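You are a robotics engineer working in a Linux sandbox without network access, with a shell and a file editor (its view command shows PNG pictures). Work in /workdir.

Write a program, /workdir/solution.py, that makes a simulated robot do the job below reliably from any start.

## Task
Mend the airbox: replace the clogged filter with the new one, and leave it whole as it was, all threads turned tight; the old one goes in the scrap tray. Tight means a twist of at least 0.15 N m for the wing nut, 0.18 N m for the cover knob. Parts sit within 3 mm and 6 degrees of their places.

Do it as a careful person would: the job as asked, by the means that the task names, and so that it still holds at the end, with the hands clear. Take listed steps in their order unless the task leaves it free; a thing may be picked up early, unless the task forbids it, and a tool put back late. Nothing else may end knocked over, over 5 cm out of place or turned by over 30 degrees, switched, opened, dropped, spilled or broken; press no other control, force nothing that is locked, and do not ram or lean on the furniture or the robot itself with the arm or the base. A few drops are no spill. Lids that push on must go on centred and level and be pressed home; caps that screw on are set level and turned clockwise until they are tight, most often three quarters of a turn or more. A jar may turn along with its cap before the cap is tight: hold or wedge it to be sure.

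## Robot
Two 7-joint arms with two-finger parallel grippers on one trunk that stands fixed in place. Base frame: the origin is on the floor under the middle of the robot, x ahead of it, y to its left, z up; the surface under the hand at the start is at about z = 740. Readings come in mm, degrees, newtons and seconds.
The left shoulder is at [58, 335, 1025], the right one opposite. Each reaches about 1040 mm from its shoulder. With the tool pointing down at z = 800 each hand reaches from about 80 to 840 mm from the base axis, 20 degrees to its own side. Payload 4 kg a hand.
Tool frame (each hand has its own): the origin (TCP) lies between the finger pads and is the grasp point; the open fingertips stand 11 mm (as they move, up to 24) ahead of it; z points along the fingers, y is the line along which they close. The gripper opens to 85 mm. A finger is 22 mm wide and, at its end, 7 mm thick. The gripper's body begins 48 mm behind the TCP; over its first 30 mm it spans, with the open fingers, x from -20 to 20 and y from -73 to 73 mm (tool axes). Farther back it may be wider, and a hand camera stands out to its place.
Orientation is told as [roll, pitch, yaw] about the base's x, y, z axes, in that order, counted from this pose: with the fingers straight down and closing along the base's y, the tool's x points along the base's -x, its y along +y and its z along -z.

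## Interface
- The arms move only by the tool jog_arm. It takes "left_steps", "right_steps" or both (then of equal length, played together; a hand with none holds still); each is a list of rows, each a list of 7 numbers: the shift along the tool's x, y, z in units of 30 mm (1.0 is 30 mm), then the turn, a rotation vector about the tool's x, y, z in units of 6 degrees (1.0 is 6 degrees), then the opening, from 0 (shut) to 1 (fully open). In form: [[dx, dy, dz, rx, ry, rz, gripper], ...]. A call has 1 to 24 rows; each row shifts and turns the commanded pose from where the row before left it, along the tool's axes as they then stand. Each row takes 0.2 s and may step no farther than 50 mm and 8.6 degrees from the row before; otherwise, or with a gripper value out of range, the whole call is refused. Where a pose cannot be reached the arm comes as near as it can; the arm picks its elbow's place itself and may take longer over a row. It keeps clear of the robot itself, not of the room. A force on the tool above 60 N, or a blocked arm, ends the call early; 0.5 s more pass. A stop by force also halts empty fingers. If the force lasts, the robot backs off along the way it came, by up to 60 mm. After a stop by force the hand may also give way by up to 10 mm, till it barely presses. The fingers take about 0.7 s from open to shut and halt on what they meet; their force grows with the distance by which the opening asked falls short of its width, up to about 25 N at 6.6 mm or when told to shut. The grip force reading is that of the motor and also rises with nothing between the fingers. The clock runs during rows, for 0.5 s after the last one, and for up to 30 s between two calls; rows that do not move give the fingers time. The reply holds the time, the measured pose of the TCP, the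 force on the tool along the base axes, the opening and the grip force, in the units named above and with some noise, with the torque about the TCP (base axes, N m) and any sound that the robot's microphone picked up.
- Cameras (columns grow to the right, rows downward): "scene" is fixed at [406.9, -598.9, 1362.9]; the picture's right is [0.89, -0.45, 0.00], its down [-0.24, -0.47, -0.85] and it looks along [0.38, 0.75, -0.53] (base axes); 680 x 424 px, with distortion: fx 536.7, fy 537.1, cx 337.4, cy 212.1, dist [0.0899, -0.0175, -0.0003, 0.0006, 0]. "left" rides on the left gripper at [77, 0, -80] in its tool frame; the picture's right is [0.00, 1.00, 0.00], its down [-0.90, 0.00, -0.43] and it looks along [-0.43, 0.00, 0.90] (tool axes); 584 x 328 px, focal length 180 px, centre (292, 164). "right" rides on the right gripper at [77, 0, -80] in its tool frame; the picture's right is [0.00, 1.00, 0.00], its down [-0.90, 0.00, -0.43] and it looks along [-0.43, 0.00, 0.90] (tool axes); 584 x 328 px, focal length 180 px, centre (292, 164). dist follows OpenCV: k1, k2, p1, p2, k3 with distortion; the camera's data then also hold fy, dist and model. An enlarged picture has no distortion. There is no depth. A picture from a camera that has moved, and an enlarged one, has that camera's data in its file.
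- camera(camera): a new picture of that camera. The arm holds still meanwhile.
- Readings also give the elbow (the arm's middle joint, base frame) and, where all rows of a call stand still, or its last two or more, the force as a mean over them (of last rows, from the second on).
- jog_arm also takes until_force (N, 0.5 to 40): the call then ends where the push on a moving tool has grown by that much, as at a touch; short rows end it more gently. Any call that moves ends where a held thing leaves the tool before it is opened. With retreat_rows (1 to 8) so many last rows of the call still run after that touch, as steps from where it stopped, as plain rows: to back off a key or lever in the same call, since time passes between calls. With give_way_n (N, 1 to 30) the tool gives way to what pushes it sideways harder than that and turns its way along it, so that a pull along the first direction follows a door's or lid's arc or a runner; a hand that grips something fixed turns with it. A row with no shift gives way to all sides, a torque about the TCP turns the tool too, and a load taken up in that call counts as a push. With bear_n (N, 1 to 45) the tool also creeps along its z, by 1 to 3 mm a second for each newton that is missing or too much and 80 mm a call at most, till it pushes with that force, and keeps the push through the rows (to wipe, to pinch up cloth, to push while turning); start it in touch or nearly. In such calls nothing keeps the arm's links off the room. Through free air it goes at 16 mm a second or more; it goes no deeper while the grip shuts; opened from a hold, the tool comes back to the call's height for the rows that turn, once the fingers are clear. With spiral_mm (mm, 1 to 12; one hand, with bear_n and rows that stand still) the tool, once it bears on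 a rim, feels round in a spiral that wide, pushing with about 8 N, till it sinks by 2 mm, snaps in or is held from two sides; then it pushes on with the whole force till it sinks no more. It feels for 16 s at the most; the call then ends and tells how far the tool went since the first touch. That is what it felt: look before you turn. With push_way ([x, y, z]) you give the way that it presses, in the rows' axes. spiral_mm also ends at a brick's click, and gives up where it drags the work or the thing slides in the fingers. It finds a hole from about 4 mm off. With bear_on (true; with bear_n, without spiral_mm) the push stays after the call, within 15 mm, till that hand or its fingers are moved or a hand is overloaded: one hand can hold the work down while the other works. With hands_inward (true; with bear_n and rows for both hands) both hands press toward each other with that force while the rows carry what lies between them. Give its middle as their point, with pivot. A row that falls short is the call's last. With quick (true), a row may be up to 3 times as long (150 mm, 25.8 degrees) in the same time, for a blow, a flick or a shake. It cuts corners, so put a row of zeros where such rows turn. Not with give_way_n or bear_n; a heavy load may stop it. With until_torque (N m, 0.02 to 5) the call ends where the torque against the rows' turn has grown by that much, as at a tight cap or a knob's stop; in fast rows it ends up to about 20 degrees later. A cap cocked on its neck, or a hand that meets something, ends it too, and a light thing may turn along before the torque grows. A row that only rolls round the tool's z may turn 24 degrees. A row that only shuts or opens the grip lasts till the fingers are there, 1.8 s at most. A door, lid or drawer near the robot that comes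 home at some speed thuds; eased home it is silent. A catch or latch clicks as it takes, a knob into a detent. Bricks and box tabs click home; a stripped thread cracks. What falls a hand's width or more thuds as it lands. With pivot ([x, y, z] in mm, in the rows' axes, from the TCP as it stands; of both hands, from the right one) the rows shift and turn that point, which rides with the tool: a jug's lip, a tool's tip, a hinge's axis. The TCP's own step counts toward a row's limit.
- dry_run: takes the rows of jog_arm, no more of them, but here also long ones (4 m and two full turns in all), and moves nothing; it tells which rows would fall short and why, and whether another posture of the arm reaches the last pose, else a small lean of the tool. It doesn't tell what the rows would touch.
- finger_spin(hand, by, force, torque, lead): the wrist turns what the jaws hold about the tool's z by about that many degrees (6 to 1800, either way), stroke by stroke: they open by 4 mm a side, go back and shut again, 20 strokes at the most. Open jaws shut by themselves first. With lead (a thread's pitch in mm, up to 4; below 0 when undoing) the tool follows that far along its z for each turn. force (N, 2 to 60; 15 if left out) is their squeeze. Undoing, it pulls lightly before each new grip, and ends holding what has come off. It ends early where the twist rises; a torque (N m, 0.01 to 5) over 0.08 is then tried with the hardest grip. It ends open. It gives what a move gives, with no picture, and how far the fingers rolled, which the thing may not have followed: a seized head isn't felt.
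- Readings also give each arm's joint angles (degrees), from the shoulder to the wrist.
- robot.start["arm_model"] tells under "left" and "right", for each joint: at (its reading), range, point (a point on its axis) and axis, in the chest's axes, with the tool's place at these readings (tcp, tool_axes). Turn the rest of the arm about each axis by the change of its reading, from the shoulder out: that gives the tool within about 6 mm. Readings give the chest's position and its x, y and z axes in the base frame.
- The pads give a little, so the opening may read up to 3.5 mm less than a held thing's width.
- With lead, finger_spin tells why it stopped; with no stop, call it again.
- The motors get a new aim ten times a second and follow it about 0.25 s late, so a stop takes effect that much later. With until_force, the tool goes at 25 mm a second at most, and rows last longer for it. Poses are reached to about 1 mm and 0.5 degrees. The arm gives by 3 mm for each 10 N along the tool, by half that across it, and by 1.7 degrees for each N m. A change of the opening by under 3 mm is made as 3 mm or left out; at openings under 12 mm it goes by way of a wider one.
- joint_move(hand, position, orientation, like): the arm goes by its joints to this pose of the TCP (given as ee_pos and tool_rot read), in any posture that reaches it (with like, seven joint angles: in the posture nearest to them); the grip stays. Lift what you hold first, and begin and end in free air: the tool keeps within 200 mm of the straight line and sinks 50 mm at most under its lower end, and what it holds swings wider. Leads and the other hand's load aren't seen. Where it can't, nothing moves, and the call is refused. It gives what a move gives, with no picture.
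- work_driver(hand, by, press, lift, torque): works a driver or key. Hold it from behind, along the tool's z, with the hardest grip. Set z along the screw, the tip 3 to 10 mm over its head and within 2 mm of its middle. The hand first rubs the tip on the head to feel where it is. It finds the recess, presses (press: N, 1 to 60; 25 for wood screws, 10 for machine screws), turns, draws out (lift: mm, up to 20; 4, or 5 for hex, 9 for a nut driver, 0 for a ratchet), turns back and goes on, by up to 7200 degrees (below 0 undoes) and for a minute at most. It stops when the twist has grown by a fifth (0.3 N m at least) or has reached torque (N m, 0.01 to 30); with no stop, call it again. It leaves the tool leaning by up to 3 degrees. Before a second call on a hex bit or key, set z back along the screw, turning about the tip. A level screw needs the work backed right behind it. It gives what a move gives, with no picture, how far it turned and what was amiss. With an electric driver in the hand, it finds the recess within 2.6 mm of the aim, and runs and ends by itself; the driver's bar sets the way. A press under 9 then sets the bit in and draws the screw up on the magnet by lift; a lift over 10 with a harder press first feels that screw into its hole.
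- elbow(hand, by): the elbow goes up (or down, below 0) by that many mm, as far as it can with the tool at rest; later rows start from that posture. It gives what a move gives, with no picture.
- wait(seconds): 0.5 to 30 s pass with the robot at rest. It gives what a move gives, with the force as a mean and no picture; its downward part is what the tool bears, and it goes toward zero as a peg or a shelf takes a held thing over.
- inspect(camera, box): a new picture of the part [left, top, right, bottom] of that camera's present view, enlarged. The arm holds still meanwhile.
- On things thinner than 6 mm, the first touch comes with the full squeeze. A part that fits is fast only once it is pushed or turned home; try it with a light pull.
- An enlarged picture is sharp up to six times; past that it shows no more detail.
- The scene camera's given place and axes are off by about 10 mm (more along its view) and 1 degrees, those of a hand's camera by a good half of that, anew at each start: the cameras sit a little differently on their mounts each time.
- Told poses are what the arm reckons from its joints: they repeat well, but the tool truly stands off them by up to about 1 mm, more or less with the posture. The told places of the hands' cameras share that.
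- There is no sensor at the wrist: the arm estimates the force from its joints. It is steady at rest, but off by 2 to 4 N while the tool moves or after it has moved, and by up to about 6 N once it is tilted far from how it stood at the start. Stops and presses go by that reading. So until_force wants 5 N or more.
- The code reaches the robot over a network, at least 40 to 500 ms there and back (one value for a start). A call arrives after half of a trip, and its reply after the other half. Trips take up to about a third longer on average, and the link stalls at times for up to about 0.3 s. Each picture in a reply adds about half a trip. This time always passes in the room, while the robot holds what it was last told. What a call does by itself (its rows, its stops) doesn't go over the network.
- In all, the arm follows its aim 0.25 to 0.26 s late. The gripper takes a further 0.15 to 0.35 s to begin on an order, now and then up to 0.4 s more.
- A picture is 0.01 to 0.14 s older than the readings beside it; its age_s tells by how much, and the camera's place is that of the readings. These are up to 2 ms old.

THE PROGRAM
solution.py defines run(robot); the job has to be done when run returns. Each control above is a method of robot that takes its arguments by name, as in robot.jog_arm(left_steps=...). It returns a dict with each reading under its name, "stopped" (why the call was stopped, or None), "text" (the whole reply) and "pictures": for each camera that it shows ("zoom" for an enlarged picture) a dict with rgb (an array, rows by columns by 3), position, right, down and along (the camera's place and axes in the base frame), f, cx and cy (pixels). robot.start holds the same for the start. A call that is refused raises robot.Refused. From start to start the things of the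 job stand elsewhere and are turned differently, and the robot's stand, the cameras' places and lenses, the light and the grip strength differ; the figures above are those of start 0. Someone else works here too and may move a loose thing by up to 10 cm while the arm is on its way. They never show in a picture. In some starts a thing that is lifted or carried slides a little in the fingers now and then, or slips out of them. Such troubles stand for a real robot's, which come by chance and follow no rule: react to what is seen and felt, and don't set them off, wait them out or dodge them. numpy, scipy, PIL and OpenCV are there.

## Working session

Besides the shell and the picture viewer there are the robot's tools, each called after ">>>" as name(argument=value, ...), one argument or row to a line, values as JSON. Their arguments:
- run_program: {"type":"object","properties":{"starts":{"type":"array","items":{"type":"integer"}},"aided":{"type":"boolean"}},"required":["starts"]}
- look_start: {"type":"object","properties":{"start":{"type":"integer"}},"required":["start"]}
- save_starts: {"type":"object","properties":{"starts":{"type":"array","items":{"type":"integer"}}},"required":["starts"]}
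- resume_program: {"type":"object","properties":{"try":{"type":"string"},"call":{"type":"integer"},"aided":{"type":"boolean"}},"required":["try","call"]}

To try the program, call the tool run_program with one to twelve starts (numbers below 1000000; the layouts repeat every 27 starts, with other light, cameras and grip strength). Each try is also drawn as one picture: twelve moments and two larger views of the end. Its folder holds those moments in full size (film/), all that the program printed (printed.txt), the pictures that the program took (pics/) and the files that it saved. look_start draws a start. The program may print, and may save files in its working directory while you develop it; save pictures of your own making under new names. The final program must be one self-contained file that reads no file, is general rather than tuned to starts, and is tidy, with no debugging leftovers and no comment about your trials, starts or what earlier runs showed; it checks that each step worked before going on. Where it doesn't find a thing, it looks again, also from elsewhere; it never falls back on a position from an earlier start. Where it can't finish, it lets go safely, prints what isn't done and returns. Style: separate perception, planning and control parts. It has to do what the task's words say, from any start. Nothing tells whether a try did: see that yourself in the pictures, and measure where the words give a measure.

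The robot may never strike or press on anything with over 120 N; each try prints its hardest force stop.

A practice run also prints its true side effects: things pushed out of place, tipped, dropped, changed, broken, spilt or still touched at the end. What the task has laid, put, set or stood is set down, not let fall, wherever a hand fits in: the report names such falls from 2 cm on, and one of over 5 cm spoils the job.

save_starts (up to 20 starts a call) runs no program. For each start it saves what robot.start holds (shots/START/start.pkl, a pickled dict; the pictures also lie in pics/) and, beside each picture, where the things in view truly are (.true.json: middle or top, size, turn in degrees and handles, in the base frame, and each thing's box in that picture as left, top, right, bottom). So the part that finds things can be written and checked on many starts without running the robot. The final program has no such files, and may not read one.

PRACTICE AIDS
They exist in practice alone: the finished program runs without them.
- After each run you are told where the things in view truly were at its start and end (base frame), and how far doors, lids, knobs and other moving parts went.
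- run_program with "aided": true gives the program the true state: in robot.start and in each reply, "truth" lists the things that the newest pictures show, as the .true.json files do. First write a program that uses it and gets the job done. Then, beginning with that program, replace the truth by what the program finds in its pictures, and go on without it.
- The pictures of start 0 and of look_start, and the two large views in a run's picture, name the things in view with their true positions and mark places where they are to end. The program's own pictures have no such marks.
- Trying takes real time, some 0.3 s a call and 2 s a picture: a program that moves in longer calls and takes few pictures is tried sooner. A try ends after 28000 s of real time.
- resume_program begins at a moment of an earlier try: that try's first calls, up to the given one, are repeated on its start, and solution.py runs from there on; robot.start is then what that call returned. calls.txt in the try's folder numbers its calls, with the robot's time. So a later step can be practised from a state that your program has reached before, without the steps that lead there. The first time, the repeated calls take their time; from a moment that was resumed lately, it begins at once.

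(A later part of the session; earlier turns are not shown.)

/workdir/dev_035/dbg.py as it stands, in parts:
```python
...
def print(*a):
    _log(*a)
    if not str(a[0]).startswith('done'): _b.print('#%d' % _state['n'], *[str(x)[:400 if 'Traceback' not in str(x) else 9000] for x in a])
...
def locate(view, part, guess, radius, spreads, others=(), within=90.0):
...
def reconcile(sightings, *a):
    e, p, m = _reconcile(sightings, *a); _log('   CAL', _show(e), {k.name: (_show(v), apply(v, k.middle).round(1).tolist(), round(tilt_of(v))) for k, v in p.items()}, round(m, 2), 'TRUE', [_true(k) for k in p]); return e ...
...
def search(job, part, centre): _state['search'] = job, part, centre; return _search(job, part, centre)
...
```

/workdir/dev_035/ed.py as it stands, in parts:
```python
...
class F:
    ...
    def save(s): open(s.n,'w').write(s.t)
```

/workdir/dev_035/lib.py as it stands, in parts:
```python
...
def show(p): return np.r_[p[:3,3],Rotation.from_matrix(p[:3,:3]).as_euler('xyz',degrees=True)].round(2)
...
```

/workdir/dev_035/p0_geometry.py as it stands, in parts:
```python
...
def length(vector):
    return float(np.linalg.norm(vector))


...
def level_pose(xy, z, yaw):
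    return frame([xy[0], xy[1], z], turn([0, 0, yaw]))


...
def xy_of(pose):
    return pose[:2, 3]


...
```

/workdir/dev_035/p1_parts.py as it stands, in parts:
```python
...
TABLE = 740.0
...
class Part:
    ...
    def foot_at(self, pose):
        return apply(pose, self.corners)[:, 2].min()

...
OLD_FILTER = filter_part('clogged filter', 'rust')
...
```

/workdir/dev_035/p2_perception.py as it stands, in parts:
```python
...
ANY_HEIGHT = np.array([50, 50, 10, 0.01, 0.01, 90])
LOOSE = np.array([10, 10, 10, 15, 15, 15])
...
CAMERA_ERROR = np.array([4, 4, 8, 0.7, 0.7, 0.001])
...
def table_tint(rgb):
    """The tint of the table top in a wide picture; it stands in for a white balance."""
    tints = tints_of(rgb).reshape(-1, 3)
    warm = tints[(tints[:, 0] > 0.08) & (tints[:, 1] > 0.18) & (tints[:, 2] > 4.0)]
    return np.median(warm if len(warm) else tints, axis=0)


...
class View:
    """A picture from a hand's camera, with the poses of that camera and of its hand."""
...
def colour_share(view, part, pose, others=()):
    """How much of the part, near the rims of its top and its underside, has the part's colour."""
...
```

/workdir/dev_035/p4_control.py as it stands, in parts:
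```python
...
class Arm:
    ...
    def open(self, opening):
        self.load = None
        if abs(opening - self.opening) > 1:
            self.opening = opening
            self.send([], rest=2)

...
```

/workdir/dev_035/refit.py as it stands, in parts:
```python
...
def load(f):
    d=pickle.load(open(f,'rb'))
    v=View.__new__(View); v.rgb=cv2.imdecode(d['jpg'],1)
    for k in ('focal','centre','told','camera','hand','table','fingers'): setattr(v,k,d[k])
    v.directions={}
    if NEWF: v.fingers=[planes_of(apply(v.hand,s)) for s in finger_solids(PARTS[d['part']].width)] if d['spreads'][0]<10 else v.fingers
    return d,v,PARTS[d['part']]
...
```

>>> run_program(
  starts=[17,18,19,20,21,22,23,24,25,26],
)

```text
start 17: the program ran to its end; ended at 1218 s after 547 calls; force stops 0; side effects: none; picture: runs/035_start17/film.png
truly, at the start (base frame, mm): new filter middle [538.0, -258.0, 765.0], turned -173.0 degrees; airbox cover middle [600.0, -50.0, 819.0], turned -90.0 degrees; cover knob middle [600.0, -50.0, 878.0], turned -90.0 degrees; scrap tray top [685.0, 202.0, 744.0], turned -69.0 degrees; scrap tray middle [685.0, 202.0, 755.0], turned -69.0 degrees
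truly, at the end (base frame, mm): new filter middle [538.0, -258.0, 765.0], turned -173.0 degrees; airbox cover middle [691.0, -340.0, 789.0], turned -180.0 degrees; wing nut middle [480.0, -159.0, 749.0], turned 180.0 degrees; cover knob middle [646.0, -204.0, 750.0], turned 132.0 degrees; scrap tray top [685.0, 202.0, 744.0], turned -69.0 degrees
done: find the airbox, the new filter and the tray
done: take off the cover knob
done: take off the cover
done: take off the wing nut
done: take off the sealing plate
the clogged filter left the fingers; looking for it again
stopping: the clogged filter is lost
not done: put the clogged filter in the tray; fit the new filter; fit the sealing plate; fit the wing nut; fit the cover; fit the cover knob

start 18: the program ran to its end; ended at 1490 s after 617 calls; force stops 0; side effects: none; picture: runs/035_start18/film.png
truly, at the start (base frame, mm): new filter middle [524.0, -212.0, 765.0], turned -106.0 degrees; airbox cover middle [650.0, -50.0, 819.0], turned -90.0 degrees; cover knob middle [650.0, -50.0, 878.0], turned -90.0 degrees; scrap tray top [543.0, 154.0, 744.0], turned -109.0 degrees; scrap tray middle [543.0, 154.0, 755.0], turned -109.0 degrees
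truly, at the end (base frame, mm): new filter middle [651.0, -49.0, 795.0], turned -90.0 degrees; airbox cover middle [650.0, -50.0, 819.0], turned -90.0 degrees; cover knob middle [650.0, -50.0, 878.0], turned -99.0 degrees; clogged filter middle [545.0, 156.0, 769.0], turned -108.0 degrees; scrap tray top [543.0, 154.0, 744.0], turned -109.0 degrees; scrap tray middle [543.0, 154.0, 755.0], turned -109.0 degrees
done: find the airbox, the new filter and the tray
done: take off the cover knob
done: take off the cover
done: take off the wing nut
done: take off the sealing plate
done: put the clogged filter in the tray
done: fit the new filter
done: fit the sealing plate
done: fit the wing nut
the cover does not come to rest where it should; choosing another place
the cover does not come to rest where it should; choosing another place
the cover does not come to rest where it should; choosing another place
the cover does not come to rest where it should; choosing another place
the cover left the fingers; looking for it again
done: fit the cover
done: fit the cover knob

start 19: the program ran to its end; ended at 1247 s after 633 calls; force stops 0; side effects: none; picture: runs/035_start19/film.png
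truly, at the start (base frame, mm): new filter middle [746.0, -94.0, 765.0], turned 91.0 degrees; airbox cover middle [600.0, 100.0, 819.0], turned -90.0 degrees; cover knob middle [600.0, 100.0, 878.0], turned -90.0 degrees; scrap tray top [642.0, 325.0, 744.0], turned -55.0 degrees; scrap tray middle [642.0, 325.0, 755.0], turned -55.0 degrees
truly, at the end (base frame, mm): new filter middle [601.0, 100.0, 795.0], turned -90.0 degrees; airbox cover middle [601.0, 100.0, 819.0], turned -90.0 degrees; cover knob middle [600.0, 100.0, 878.0], turned -108.0 degrees; clogged filter middle [641.0, 326.0, 769.0], turned -55.0 degrees; scrap tray middle [642.0, 325.0, 755.0], turned -55.0 degrees
done: find the airbox, the new filter and the tray
done: take off the cover knob
done: take off the cover
done: take off the wing nut
done: take off the sealing plate
the clogged filter left the fingers; looking for it again
the clogged filter left the fingers; looking for it again
done: put the clogged filter in the tray
done: fit the new filter
the sealing plate left the fingers; looking for it again
done: fit the sealing plate
done: fit the wing nut
done: fit the cover
done: fit the cover knob

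start 20: the program ran to its end; ended at 1114 s after 516 calls; force stops 0; side effects: none; picture: runs/035_start20/film.png
truly, at the start (base frame, mm): new filter middle [557.0, -246.0, 765.0], turned 144.0 degrees; airbox cover middle [650.0, -50.0, 819.0], turned -90.0 degrees; cover knob middle [650.0, -50.0, 878.0], turned -90.0 degrees; scrap tray top [555.0, 149.0, 744.0], turned -86.0 degrees
truly, at the end (base frame, mm): new filter middle [650.0, -49.0, 795.0], turned -90.0 degrees; airbox cover middle [650.0, -49.0, 819.0], turned -90.0 degrees; cover knob middle [650.0, -50.0, 878.0], turned -107.0 degrees; scrap tray top [555.0, 149.0, 744.0], turned -86.0 degrees; scrap tray middle [555.0, 149.0, 755.0], turned -86.0 degrees
done: find the airbox, the new filter and the tray
done: take off the cover knob
done: take off the cover
done: take off the wing nut
done: take off the sealing plate
done: put the clogged filter in the tray
done: fit the new filter
done: fit the sealing plate
done: fit the wing nut
the cover is not as it was; looking for it again
done: fit the cover
done: fit the cover knob

start 21: the program ran to its end; ended at 1213 s after 541 calls; force stops 0; side effects: none; picture: runs/035_start21/film.png
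truly, at the start (base frame, mm): new filter middle [529.0, 2.0, 765.0], turned -8.0 degrees; airbox cover middle [650.0, 50.0, 819.0], turned -90.0 degrees; cover knob middle [650.0, 50.0, 878.0], turned -90.0 degrees; scrap tray top [731.0, 314.0, 744.0], turned -128.0 degrees; scrap tray middle [731.0, 314.0, 755.0], turned -128.0 degrees
truly, at the end (base frame, mm): new filter middle [651.0, 49.0, 795.0], turned -90.0 degrees; airbox cover middle [650.0, 50.0, 819.0], turned -90.0 degrees; cover knob middle [650.0, 50.0, 878.0], turned -105.0 degrees; clogged filter middle [733.0, 313.0, 769.0], turned 52.0 degrees; scrap tray top [731.0, 314.0, 744.0], turned -128.0 degrees; scrap tray middle [731.0, 314.0, 755.0], turned -128.0 degrees
done: find the airbox, the new filter and the tray
done: take off the cover knob
done: take off the cover
done: take off the wing nut
done: take off the sealing plate
done: put the clogged filter in the tray
the new filter left the fingers; looking for it again
done: fit the new filter
done: fit the sealing plate
done: fit the wing nut
done: fit the cover
done: fit the cover knob

start 22: the program ran to its end; ended at 1108 s after 515 calls; force stops 0; side effects: none; picture: runs/035_start22/film.png
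truly, at the start (base frame, mm): new filter middle [560.0, -174.0, 765.0], turned 20.0 degrees; airbox cover middle [650.0, 0.0, 819.0], turned -90.0 degrees; cover knob middle [650.0, 0.0, 878.0], turned -90.0 degrees; scrap tray top [539.0, 235.0, 744.0], turned -83.0 degrees; scrap tray middle [539.0, 235.0, 755.0], turned -83.0 degrees
truly, at the end (base frame, mm): new filter middle [651.0, 0.0, 795.0], turned -90.0 degrees; airbox cover middle [650.0, 0.0, 819.0], turned -90.0 degrees; cover knob middle [650.0, 0.0, 878.0], turned -104.0 degrees; clogged filter middle [538.0, 235.0, 769.0], turned -83.0 degrees; scrap tray middle [539.0, 235.0, 755.0], turned -83.0 degrees
done: find the airbox, the new filter and the tray
done: take off the cover knob
done: take off the cover
done: take off the wing nut
done: take off the sealing plate
done: put the clogged filter in the tray
done: fit the new filter
done: fit the sealing plate
done: fit the wing nut
done: fit the cover
done: fit the cover knob

start 23: the program ran to its end; ended at 1014 s after 493 calls; force stops 0; side effects: none; picture: runs/035_start23/film.png
truly, at the start (base frame, mm): new filter middle [606.0, -145.0, 765.0], turned 119.0 degrees; airbox cover middle [600.0, 50.0, 819.0], turned -90.0 degrees; cover knob middle [600.0, 50.0, 878.0], turned -90.0 degrees; scrap tray top [598.0, 315.0, 744.0], turned -77.0 degrees; scrap tray middle [598.0, 315.0, 755.0], turned -77.0 degrees
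truly, at the end (base frame, mm): new filter middle [600.0, 49.0, 795.0], turned 90.0 degrees; airbox cover middle [601.0, 50.0, 819.0], turned -90.0 degrees; cover knob middle [600.0, 50.0, 878.0], turned -108.0 degrees; clogged filter middle [596.0, 314.0, 769.0], turned -77.0 degrees; scrap tray middle [598.0, 315.0, 755.0], turned -77.0 degrees
done: find the airbox, the new filter and the tray
done: take off the cover knob
done: take off the cover
done: take off the wing nut
done: take off the sealing plate
done: put the clogged filter in the tray
done: fit the new filter
done: fit the sealing plate
done: fit the wing nut
done: fit the cover
done: fit the cover knob

start 24: the program ran to its end; ended at 1185 s after 605 calls; force stops 0; side effects: none; picture: runs/035_start24/film.png
truly, at the start (base frame, mm): new filter middle [561.0, -189.0, 765.0], turned -31.0 degrees; airbox cover middle [650.0, 50.0, 819.0], turned -90.0 degrees; cover knob middle [650.0, 50.0, 878.0], turned -90.0 degrees; scrap tray top [663.0, 315.0, 744.0], turned -113.0 degrees; scrap tray middle [663.0, 315.0, 755.0], turned -113.0 degrees
truly, at the end (base frame, mm): 
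done: find the airbox, the new filter and the tray
done: take off the cover knob
done: take off the cover
done: take off the wing nut
done: take off the sealing plate
the clogged filter left the fingers; looking for it again
done: put the clogged filter in the tray
done: fit the new filter
the sealing plate was missed by the fingers; looking for it again
done: fit the sealing plate
done: fit the wing nut
done: fit the cover
done: fit the cover knob

start 25: the program ran to its end; ended at 1034 s after 511 calls; force stops 0; side effects: none; picture: runs/035_start25/film.png
truly, at the start (base frame, mm): new filter middle [588.0, -149.0, 765.0], turned -139.0 degrees; airbox cover middle [600.0, 100.0, 819.0], turned -90.0 degrees; cover knob middle [600.0, 100.0, 878.0], turned -90.0 degrees; scrap tray top [563.0, 371.0, 744.0], turned -96.0 degrees; scrap tray middle [563.0, 371.0, 755.0], turned -96.0 degrees
truly, at the end (base frame, mm): new filter middle [600.0, 99.0, 795.0], turned 90.0 degrees; airbox cover middle [600.0, 101.0, 819.0], turned -90.0 degrees; cover knob middle [600.0, 100.0, 878.0], turned -108.0 degrees; clogged filter middle [563.0, 375.0, 769.0], turned 85.0 degrees; scrap tray middle [563.0, 371.0, 755.0], turned -96.0 degrees
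done: find the airbox, the new filter and the tray
done: take off the cover knob
done: take off the cover
done: take off the wing nut
done: take off the sealing plate
done: put the clogged filter in the tray
done: fit the new filter
done: fit the sealing plate
done: fit the wing nut
done: fit the cover
done: fit the cover knob

start 26: the program ran to its end; ended at 1089 s after 534 calls; force stops 0; side effects: none; picture: runs/035_start26/film.png
truly, at the start (base frame, mm): new filter middle [668.0, -107.0, 765.0], turned 159.0 degrees; airbox cover middle [650.0, 50.0, 819.0], turned -90.0 degrees; cover knob middle [650.0, 50.0, 878.0], turned -90.0 degrees; scrap tray top [594.0, 224.0, 744.0], turned -84.0 degrees; scrap tray middle [594.0, 224.0, 755.0], turned -84.0 degrees
truly, at the end (base frame, mm): new filter middle [650.0, 50.0, 795.0], turned 90.0 degrees; airbox cover middle [651.0, 50.0, 819.0], turned -90.0 degrees; cover knob middle [650.0, 50.0, 878.0], turned -106.0 degrees; clogged filter middle [595.0, 224.0, 769.0], turned -85.0 degrees; scrap tray middle [594.0, 224.0, 755.0], turned -84.0 degrees
done: find the airbox, the new filter and the tray
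done: take off the cover knob
done: take off the cover
done: take off the wing nut
done: take off the sealing plate
done: put the clogged filter in the tray
the new filter is not as it was; looking for it again
done: fit the new filter
done: fit the sealing plate
done: fit the wing nut
done: fit the cover
done: fit the cover knob
```

View /workdir/runs/035_start17/film.png

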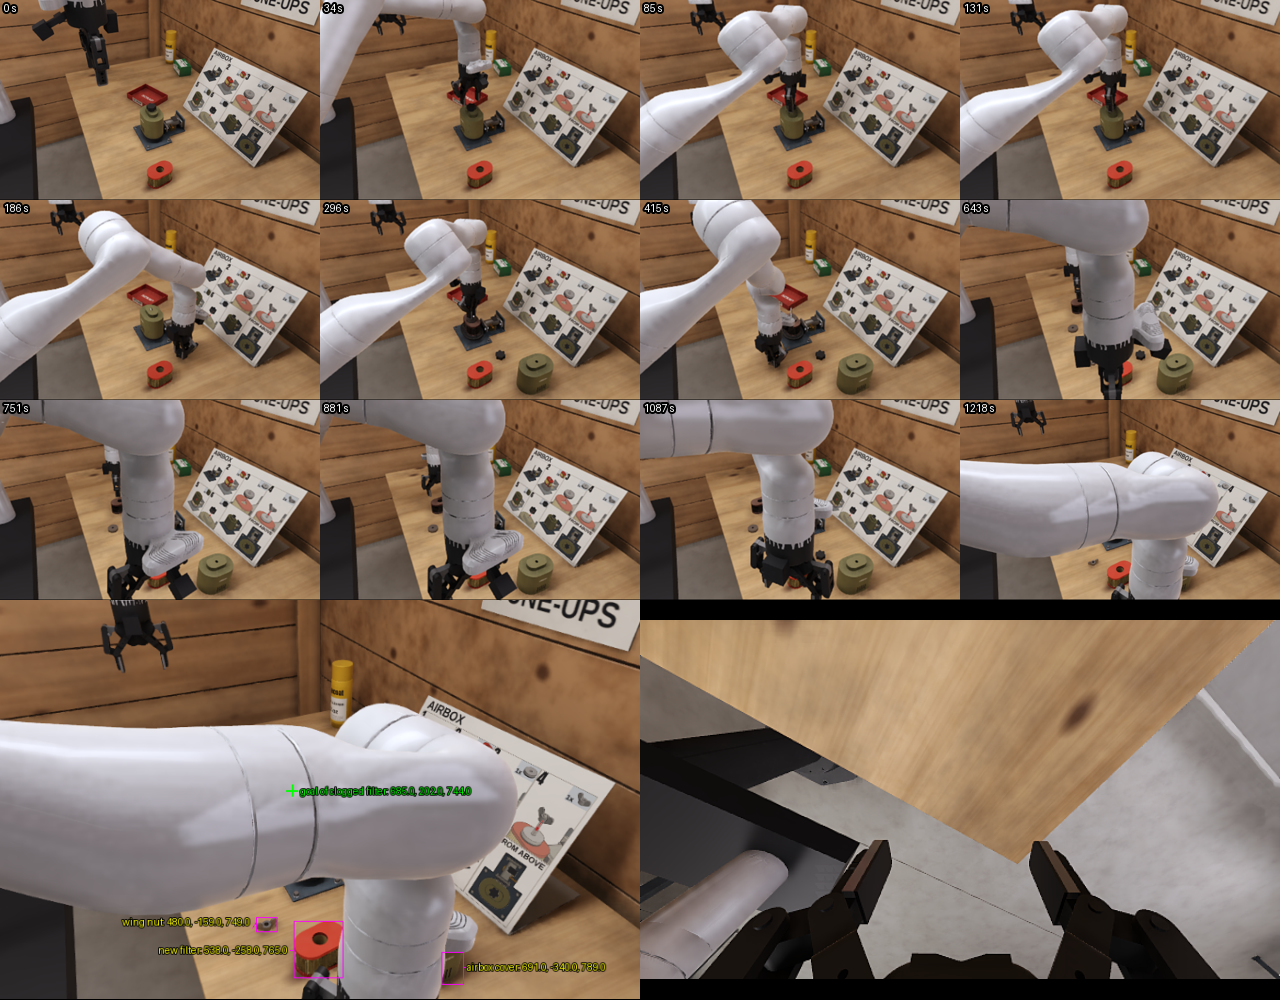

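View /workdir/runs/035_start24/film.png

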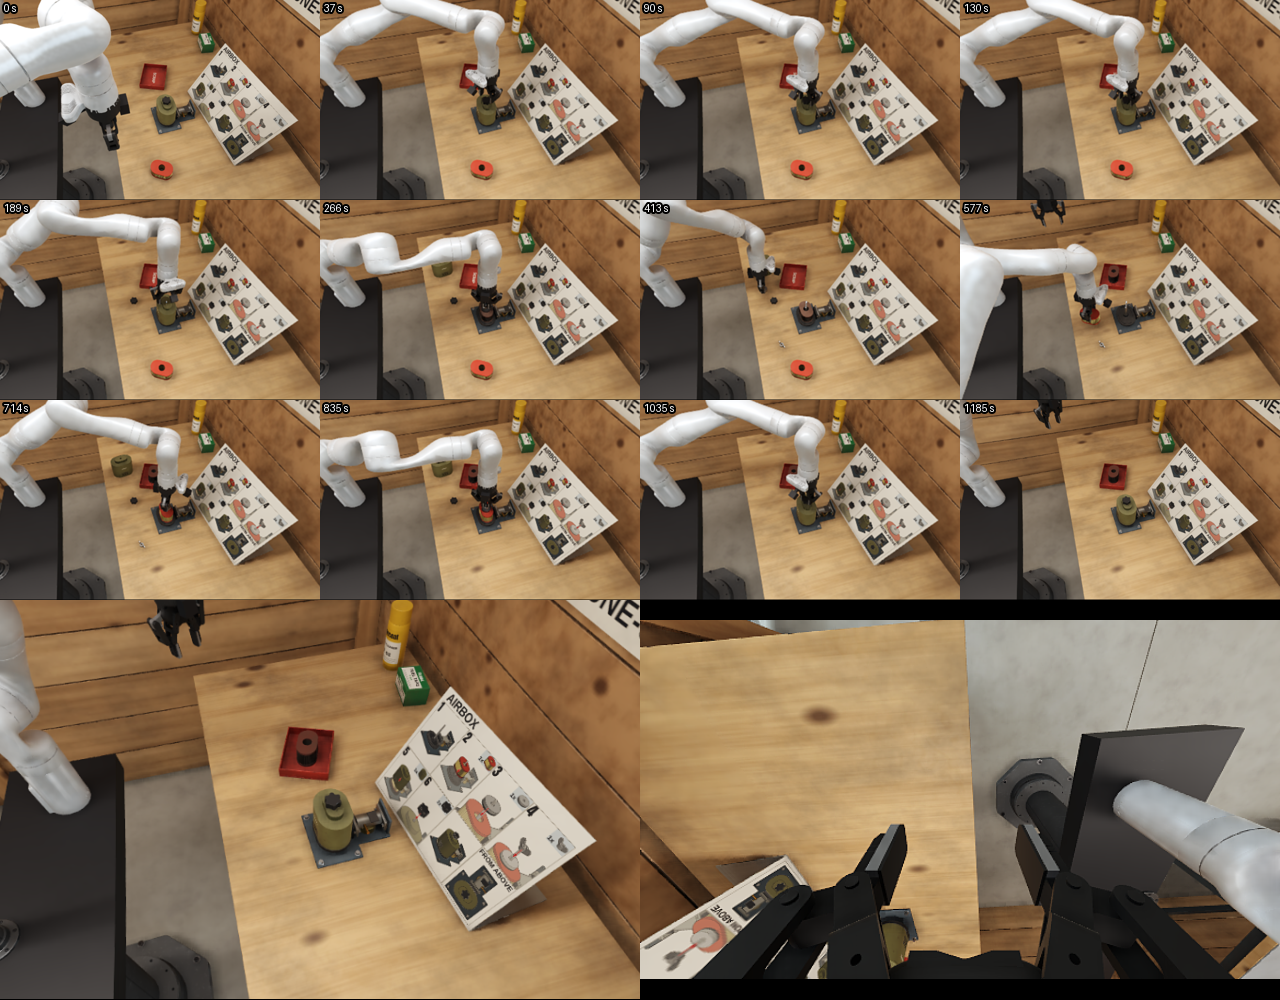

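```bash
cd /workdir/runs/035_start17 && ls; ls pics | wc -l; ls pics | grep png | sed -n '1,400p' | tr '\n' ' ' | cut -c1-1500; echo; sed -n 195,240p calls.txt | tr '\n' ';'
```

```text
calls.txt
film
film.png
pics
printed.txt
solution.py
420
000_left.png 000_right.png 000_scene.png 001_left.png 002_right.png 003_left.png 004_zoom.png 005_zoom.png 006_zoom.png 008_right.png 013_right.png 014_zoom.png 018_right.png 019_zoom.png 023_right.png 024_zoom.png 028_right.png 029_zoom.png 033_zoom.png 104_zoom.png 115_zoom.png 119_zoom.png 126_zoom.png 137_zoom.png 139_zoom.png 214_zoom.png 224_zoom.png 227_zoom.png 233_zoom.png 243_zoom.png 247_zoom.png 254_zoom.png 267_zoom.png 269_zoom.png 284_zoom.png 285_zoom.png 286_zoom.png 287_zoom.png 289_zoom.png 292_zoom.png 295_zoom.png 298_zoom.png 299_zoom.png 300_zoom.png 301_zoom.png 304_zoom.png 306_zoom.png 309_zoom.png 312_zoom.png 313_zoom.png 314_zoom.png 315_zoom.png 318_zoom.png 320_zoom.png 323_zoom.png 325_zoom.png 326_zoom.png 327_zoom.png 328_zoom.png 331_zoom.png 333_zoom.png 336_zoom.png 338_zoom.png 340_zoom.png 343_zoom.png 345_zoom.png 347_zoom.png 348_zoom.png 349_zoom.png 351_zoom.png 353_zoom.png 356_zoom.png 358_zoom.png 360_zoom.png 364_zoom.png 370_zoom.png 371_zoom.png 372_zoom.png 373_zoom.png 376_zoom.png 379_zoom.png 382_zoom.png 387_zoom.png 388_zoom.png 389_zoom.png 390_zoom.png 394_zoom.png 396_zoom.png 399_zoom.png 402_zoom.png 403_zoom.png 404_zoom.png 405_zoom.png 407_zoom.png 409_zoom.png 412_zoom.png 415_zoom.png 417_zoom.png 420_zoom.png 425_zoom.png 426_zoom.png 427_zoom.png 428_zoom.png 431_zoom.png 434_zoom.png 437_zoom.png 439_zoom.png 441_zoom.png 444_zoom.png 446_zoom.png 447_zoom.png 448_zoom.png 449_zoom.png 452_zoom.png 453_zoom.p

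195 441.8 s jog_arm;196 445.7 s jog_arm;197 447.4 s jog_arm;198 449.0 s jog_arm;199 450.7 s jog_arm;200 451.8 s jog_arm;201 452.8 s jog_arm;202 453.1 s inspect;203 455.1 s jog_arm;204 456.5 s jog_arm;205 458.3 s jog_arm;206 458.7 s inspect;207 462.0 s jog_arm;208 463.3 s jog_arm;209 464.8 s jog_arm;210 466.6 s jog_arm;211 472.3 s jog_arm;212 472.6 s inspect;213 478.0 s jog_arm;214 480.0 s jog_arm;215 484.1 s jog_arm;216 486.0 s jog_arm;217 487.6 s jog_arm;218 489.2 s jog_arm;219 490.2 s jog_arm;220 491.9 s jog_arm;221 493.1 s jog_arm;222 497.5 s jog_arm;223 500.4 s jog_arm;224 500.7 s inspect;225 505.7 s jog_arm;226 506.0 s inspect;227 507.8 s jog_arm;228 509.0 s jog_arm;229 510.5 s jog_arm;230 511.7 s jog_arm;231 513.0 s jog_arm;232 515.5 s jog_arm;233 517.2 s jog_arm;234 520.2 s jog_arm;235 522.2 s jog_arm;236 524.1 s jog_arm;237 525.3 s jog_arm;238 527.0 s jog_arm;239 528.0 s jog_arm;240 528.5 s inspect;
```

```bash
cd /workdir/runs/035_start17 && python3 - <<'E'
from PIL import Image, ImageDraw
n=['247','254','267','269','289','292','295','304']
im=Image.new('RGB',(1280,360))
for i,k in enumerate(n):
    a=Image.open(f'pics/{k}_zoom.png').convert('RGB').resize((320,180)); ImageDraw.Draw(a).text((4,4),k,fill='yellow'); im.paste(a,(i%4*320,i//4*180))
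im.save('/tmp/a.png')
E
cat pics/289_zoom.json; echo; sed -n 240,275p calls.txt | tr '\n' ';'
```

```text
{"position": [614.3, 146.9, 920.7], "right": [-0.323, -0.9464, 0.0024], "down": [-0.8554, 0.2929, 0.4271], "along": [-0.405, 0.1358, -0.9042], "f": 434.8, "cx": 292.0, "cy": 168.8, "age_s": 0.11}
240 528.5 s inspect;241 528.9 s inspect;242 529.5 s inspect;243 530.0 s inspect;244 541.1 s jog_arm;245 541.4 s inspect;246 545.6 s jog_arm;247 546.0 s inspect;248 552.0 s jog_arm;249 554.1 s jog_arm;250 554.5 s inspect;251 560.5 s jog_arm;252 562.7 s jog_arm;253 563.0 s inspect;254 563.6 s inspect;255 564.1 s inspect;256 564.6 s inspect;257 577.9 s jog_arm;258 578.4 s inspect;259 582.7 s jog_arm;260 583.1 s inspect;261 589.1 s jog_arm;262 591.1 s jog_arm;263 591.4 s inspect;264 594.2 s jog_arm;265 596.0 s jog_arm;266 596.3 s inspect;267 596.8 s inspect;268 597.3 s inspect;269 597.8 s inspect;270 610.0 s jog_arm;271 610.3 s inspect;272 614.6 s jog_arm;273 614.9 s inspect;274 620.9 s jog_arm;275 622.9 s jog_arm;
```

View /tmp/a.png

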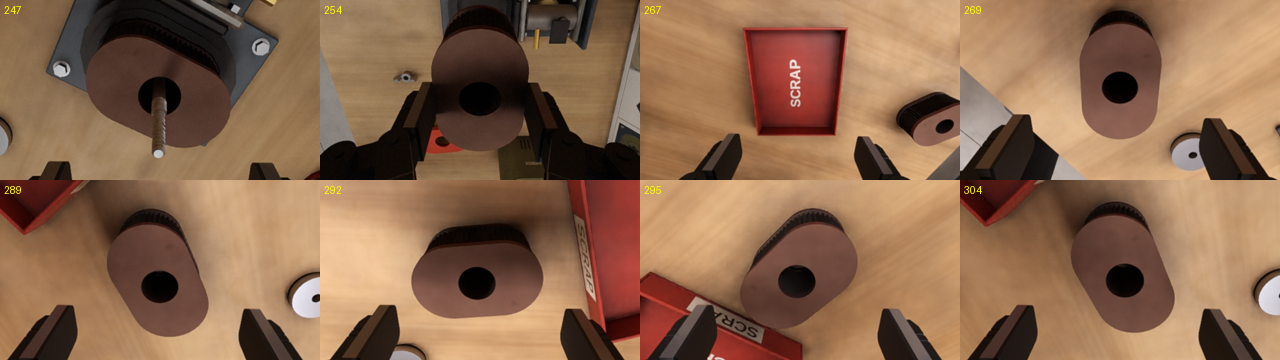

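```bash
cd /workdir/dev && export OMP_NUM_THREADS=1 && head -20 lib.py; cat > t16.py <<'E'
from lib import *
import json
from PIL import Image
D='/workdir/runs/035_start17/pics/'
def pic(n):
    d=json.load(open(D+n+'.json')); d['rgb']=np.array(Image.open(D+n+'.png').convert('RGB')); return d
tint=table_tint(pic('001_left')['rgb'])
part=OLD_FILTER
for group in (['289','292','295'],['304','306','309'],['318','320','323']):
    S=[]
    for n in group:
        v=View(pic(n+'_zoom'),np.eye(4),tint,85)
        if not S: guess=level_pose(xy_of(v.hand),TABLE,0); guess=locate(v,part,guess,25,ANY_HEIGHT).pose
        s=locate(v,part,guess,14,LOOSE,[],within=6); print(n,s and (round(s.share,2),show(s.pose),round(colour_share(v,part,s.pose),2)))
        if s: S.append(s); guess=s.pose
    e,p,m=reconcile(S,{part:S[-1].pose},LOOSE,CAMERA_ERROR); print('  err',show(e),'pose',show(p[part]),'miss',round(m,2),'foot',part.foot_at(p[part]).round(1),'lim',2+2.5*length(CAMERA_ERROR[:3]))
E
python3 t16.py
```

```text
import os,sys,time,pickle
D=os.path.dirname(os.path.abspath(__file__))
for f in ('p0_geometry','p1_parts','p2_perception','p3_planning'):
    if os.path.exists(f'{D}/{f}.py'): exec(compile(open(f'{D}/{f}.py').read(),f+'.py','exec'))
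from dl import *
def hand_of(d,side): return frame(d[side+'_ee_pos'],Rotation.from_euler('xyz',d[side+'_tool_rot'],degrees=True).as_matrix())
def truth(s):
    T={}
    for c in ('scene','left','right'):
        for t in json.load(open(f'{D}/../shots/{s}/pics/000_{c}.true.json'))['things']:
            if 'centre' in t: T[t['name']]=t
    return T
def draw(view,sights,gain=1):
    im=np.clip(view.rgb*float(gain),0,255).astype(np.uint8)
    for s in sights:
        if s is None: continue
        _,pl,_,_=edges_in_view(view,s.part,s.pose,())
        for a in pl: cv2.circle(im,(int(a[0]*16),int(a[1]*16)),12,(255,0,255),-1,cv2.LINE_AA,4)
        for a in view.project(apply(s.pose,s.points)): cv2.circle(im,(int(a[0]*16),int(a[1]*16)),14,(0,255,0),-1,cv2.LINE_AA,4)
    return im
289 (0.87, array([541.24, 171.31, 730.17,  -0.36,   0.03,   5.55]), 0.98)
292 (0.86, array([539.31, 173.47, 730.36,  -0.03,  -0.51,   5.76]), 0.77)
295 (0.87, array([538.79, 170.1 , 730.68,   0.21,   0.25,   5.71]), 1.0)
  err [ 1.38  1.45  0.69 -0.04 -0.3  -0.14] pose [539.64 171.66 730.4   -0.05  -0.09   5.6 ] miss 0.29 foot 730.3 lim 26.49489742783178
304 (0.88, array([541.22, 171.37, 730.42,  -0.48,  -0.03,   5.44]), 0.98)
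306 (0.87, array([539.63, 173.17, 730.42,  -0.01,  -0.64,   5.84]), 0.76)
309 (0.87, array([538.68, 170.13, 730.75,   0.22,   0.28,   5.78]), 1.0)
  err [ 1.4   0.49  2.24 -0.05 -0.32 -0.15] pose [539.74 171.62 728.77  -0.04  -0.17   5.74] miss 0.28 foot 728.6 lim 26.49489742783178
318 (0.87, array([541.26, 171.37, 730.39,  -0.4 ,  -0.03,   5.48]), 0.95)
320 (0.88, array([539.37, 173.23, 730.23,  -0.04,  -0.61,   5.82]), 0.77)
323 (0.84, array([538.49, 170.05, 730.59,   0.22,   0.31,   5.78]), 1.0)
  err [ 1.51  1.11  1.21 -0.06 -0.34 -0.16] pose [539.56 171.61 729.87  -0.05  -0.13   5.72] miss 0.26 foot 729.8 lim 26.49489742783178
```

```bash
cd /workdir/runs && python3 - <<'E'
import re,glob,ast,numpy as np
E={}
for f in sorted(glob.glob('0[123]*_start*/log.txt')):
    for l in open(f):
        if l.startswith('   CAL') and 'cover knob' in l and "'cover'" in l:
            E[f.split('_')[1]]=ast.literal_eval(re.search(r'CAL (\[.*?\])',l)[1]); break
a=np.array(list(E.values())); print(len(a)); np.set_printoptions(suppress=True,precision=2); print('sd',a.std(0),'\nmin',a.min(0),'\nmax',a.max(0))
E
cd 035_start18 && ls pics | grep png | tail -60 | tr '\n' ' ' | sed 's/_zoom.png//g'; echo; ls film
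```

```text
76
sd [3.75 3.28 6.15 0.35 0.42 0.76] 
min [ -7.58  -7.42 -12.73  -0.68  -1.83  -3.74] 
max [ 9.98  6.35 16.04  0.79  1.85  4.65]
023_right.png 026_left.png 027 033_right.png 034 038_right.png 039 042_right.png 043 047_right.png 048 051 118 129 133 143 153 155 229 239 243 249 260 262 265 273 283 285 287 293 295 307 310 317 321 341 345 351 353 442 445 454 457 506 533 534 535 536 538 540 543 565 568 576 578 593 597 606 608 676 
00_0s.png
01_51s.png
02_92s.png
03_151s.png
04_238s.png
05_335s.png
06_519s.png
07_674s.png
08_836s.png
09_1059s.png
10_1239s.png
11_1490s.png
```

View /workdir/runs/035_start18/film.png

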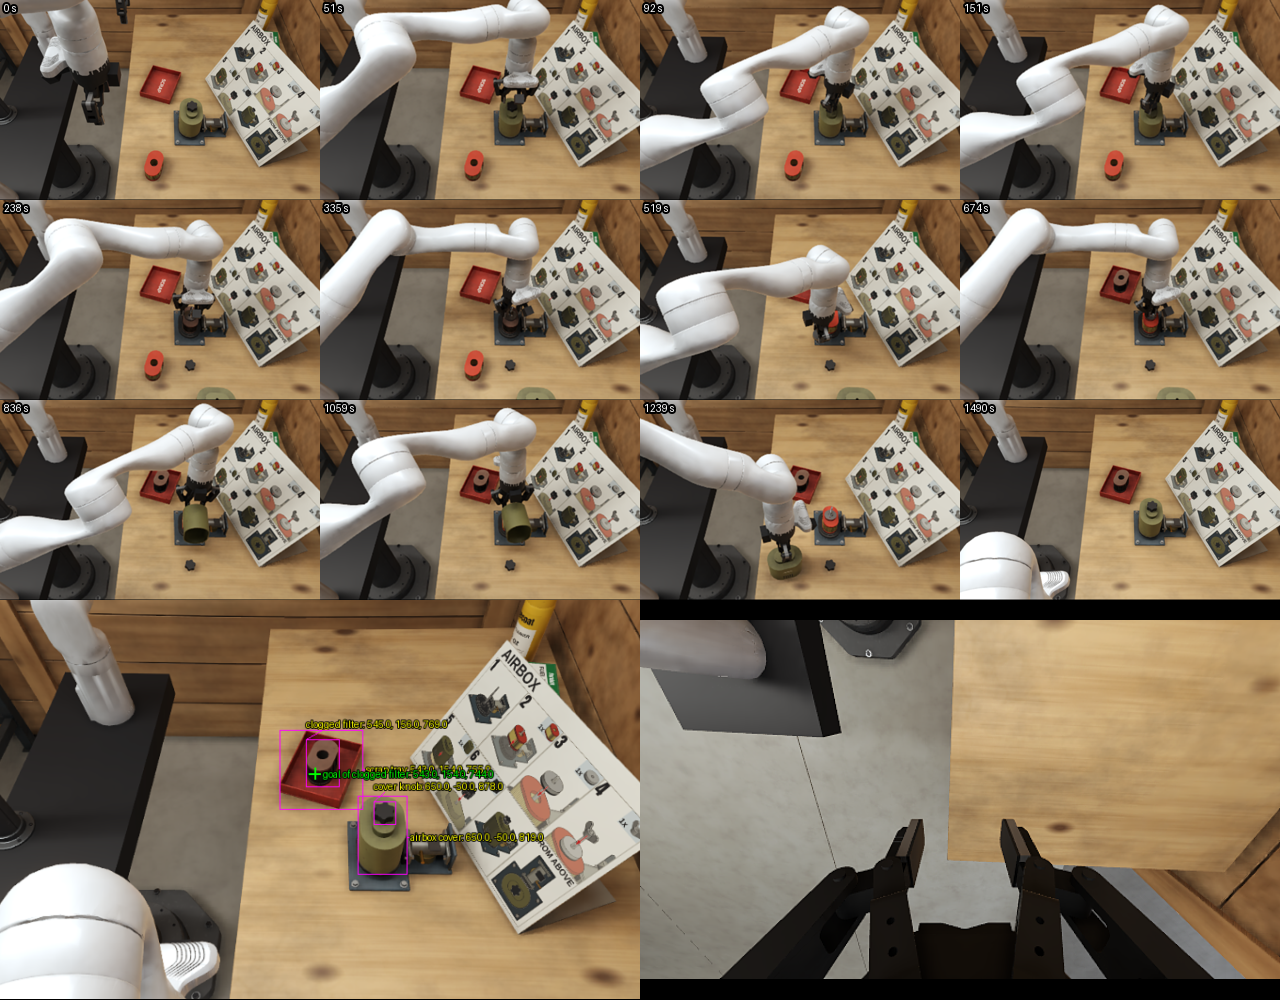

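```bash
cd /workdir/runs/035_start18 && python3 - <<'E'
from PIL import Image, ImageDraw
n=['445','454','457','506']
im=Image.new('RGB',(1280,180))
for i,k in enumerate(n):
    a=Image.open(f'pics/{k}_zoom.png').convert('RGB').resize((320,180)); ImageDraw.Draw(a).text((4,4),k,fill='yellow'); im.paste(a,(i%4*320,i//4*180))
im.save('/tmp/a.png')
E
grep -n inspect calls.txt | awk -F'[ :]' '$2>395 && $2<500{printf "%s@%s ",$2,$3}'; echo; awk '$1>=412 && $1<=470{printf "%s ",$2}' calls.txt
```

```text
402@791.8 405@798.9 448@1116.7 474@1178.8 475@1178.9 476@1179.0 477@1179.1 479@1186.9 481@1190.7 484@1198.0 
830.1 835.5 836.5 837.5 838.4 839.4 841.4 858.5 860.9 878.0 880.3 897.5 898.9 916.0 917.2 934.4 935.6 952.8 954.7 971.8 973.5 990.6 992.5 1009.7 1010.8 1028.0 1029.1 1040.7 1041.8 1059.0 1061.0 1078.2 1080.0 1097.2 1099.5 1116.6 1116.7 1121.6 1127.0 1129.3 1131.8 1136.4 1137.5 1140.5 1142.4 1146.9 1147.9 1150.7 1152.4 1157.0 1158.1 1160.8 1161.6 1163.3 1167.9 1169.0 1171.7 1173.3 1175.4 
```

View /tmp/a.png

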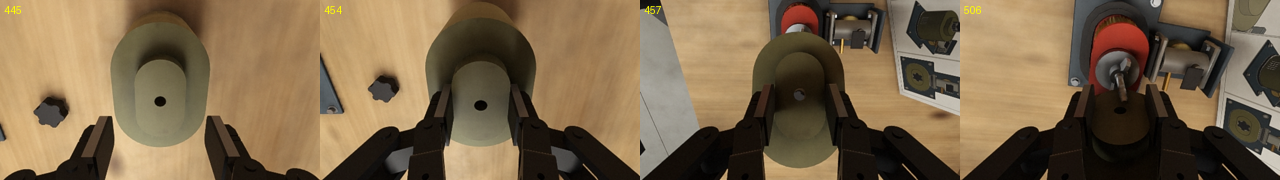

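```bash
cd /workdir/runs && awk '$1>=405 && $1<=412{printf "%s ",$2}' 035_start18/calls.txt; echo; for f in 02[79]_*/log.txt 03[0-3]_*/log.txt; do n=$(grep -c spiral_mm $f); [ $n -gt 0 ] && echo "$f $n" && grep -A1 spiral_mm $f | grep -oE "^#[0-9]+|h [0-9.]+$" | tr '\n' ' ' | cut -c1-200 && echo; done; grep -l "did not go onto\|is not home" 0[23]*/printed.txt
```

```text
798.9 799.8 802.3 803.5 811.6 812.9 828.8 830.1 
027_start14/log.txt 1
#283 h 80.2 

027_start15/log.txt 13
#548 h 45.2 #550 h 44.9 #552 h 44.8 #554 h 44.0 #556 h 43.7 #558 h 43.3 #560 h 43.2 #562 h 43.1 #564 h 43.1 #566 h 43.3 #568 h 44.1 #570 h 44.1 #572 h 42.8 

027_start16/log.txt 1
#489 h 29.5 

029_start34/log.txt 1
#294 h 80.1 

030_start55/log.txt 1
#506 h 133.5 

030_start68/log.txt 4
#497 h 33.3 #499 h 32.4 #501 h 32.4 #503 h 31.6 

031_start90/log.txt 1
#503 h 135.0 

032_start112/log.txt 1
#296 h 79.8 

025_start12/printed.txt
027_start15/printed.txt
```

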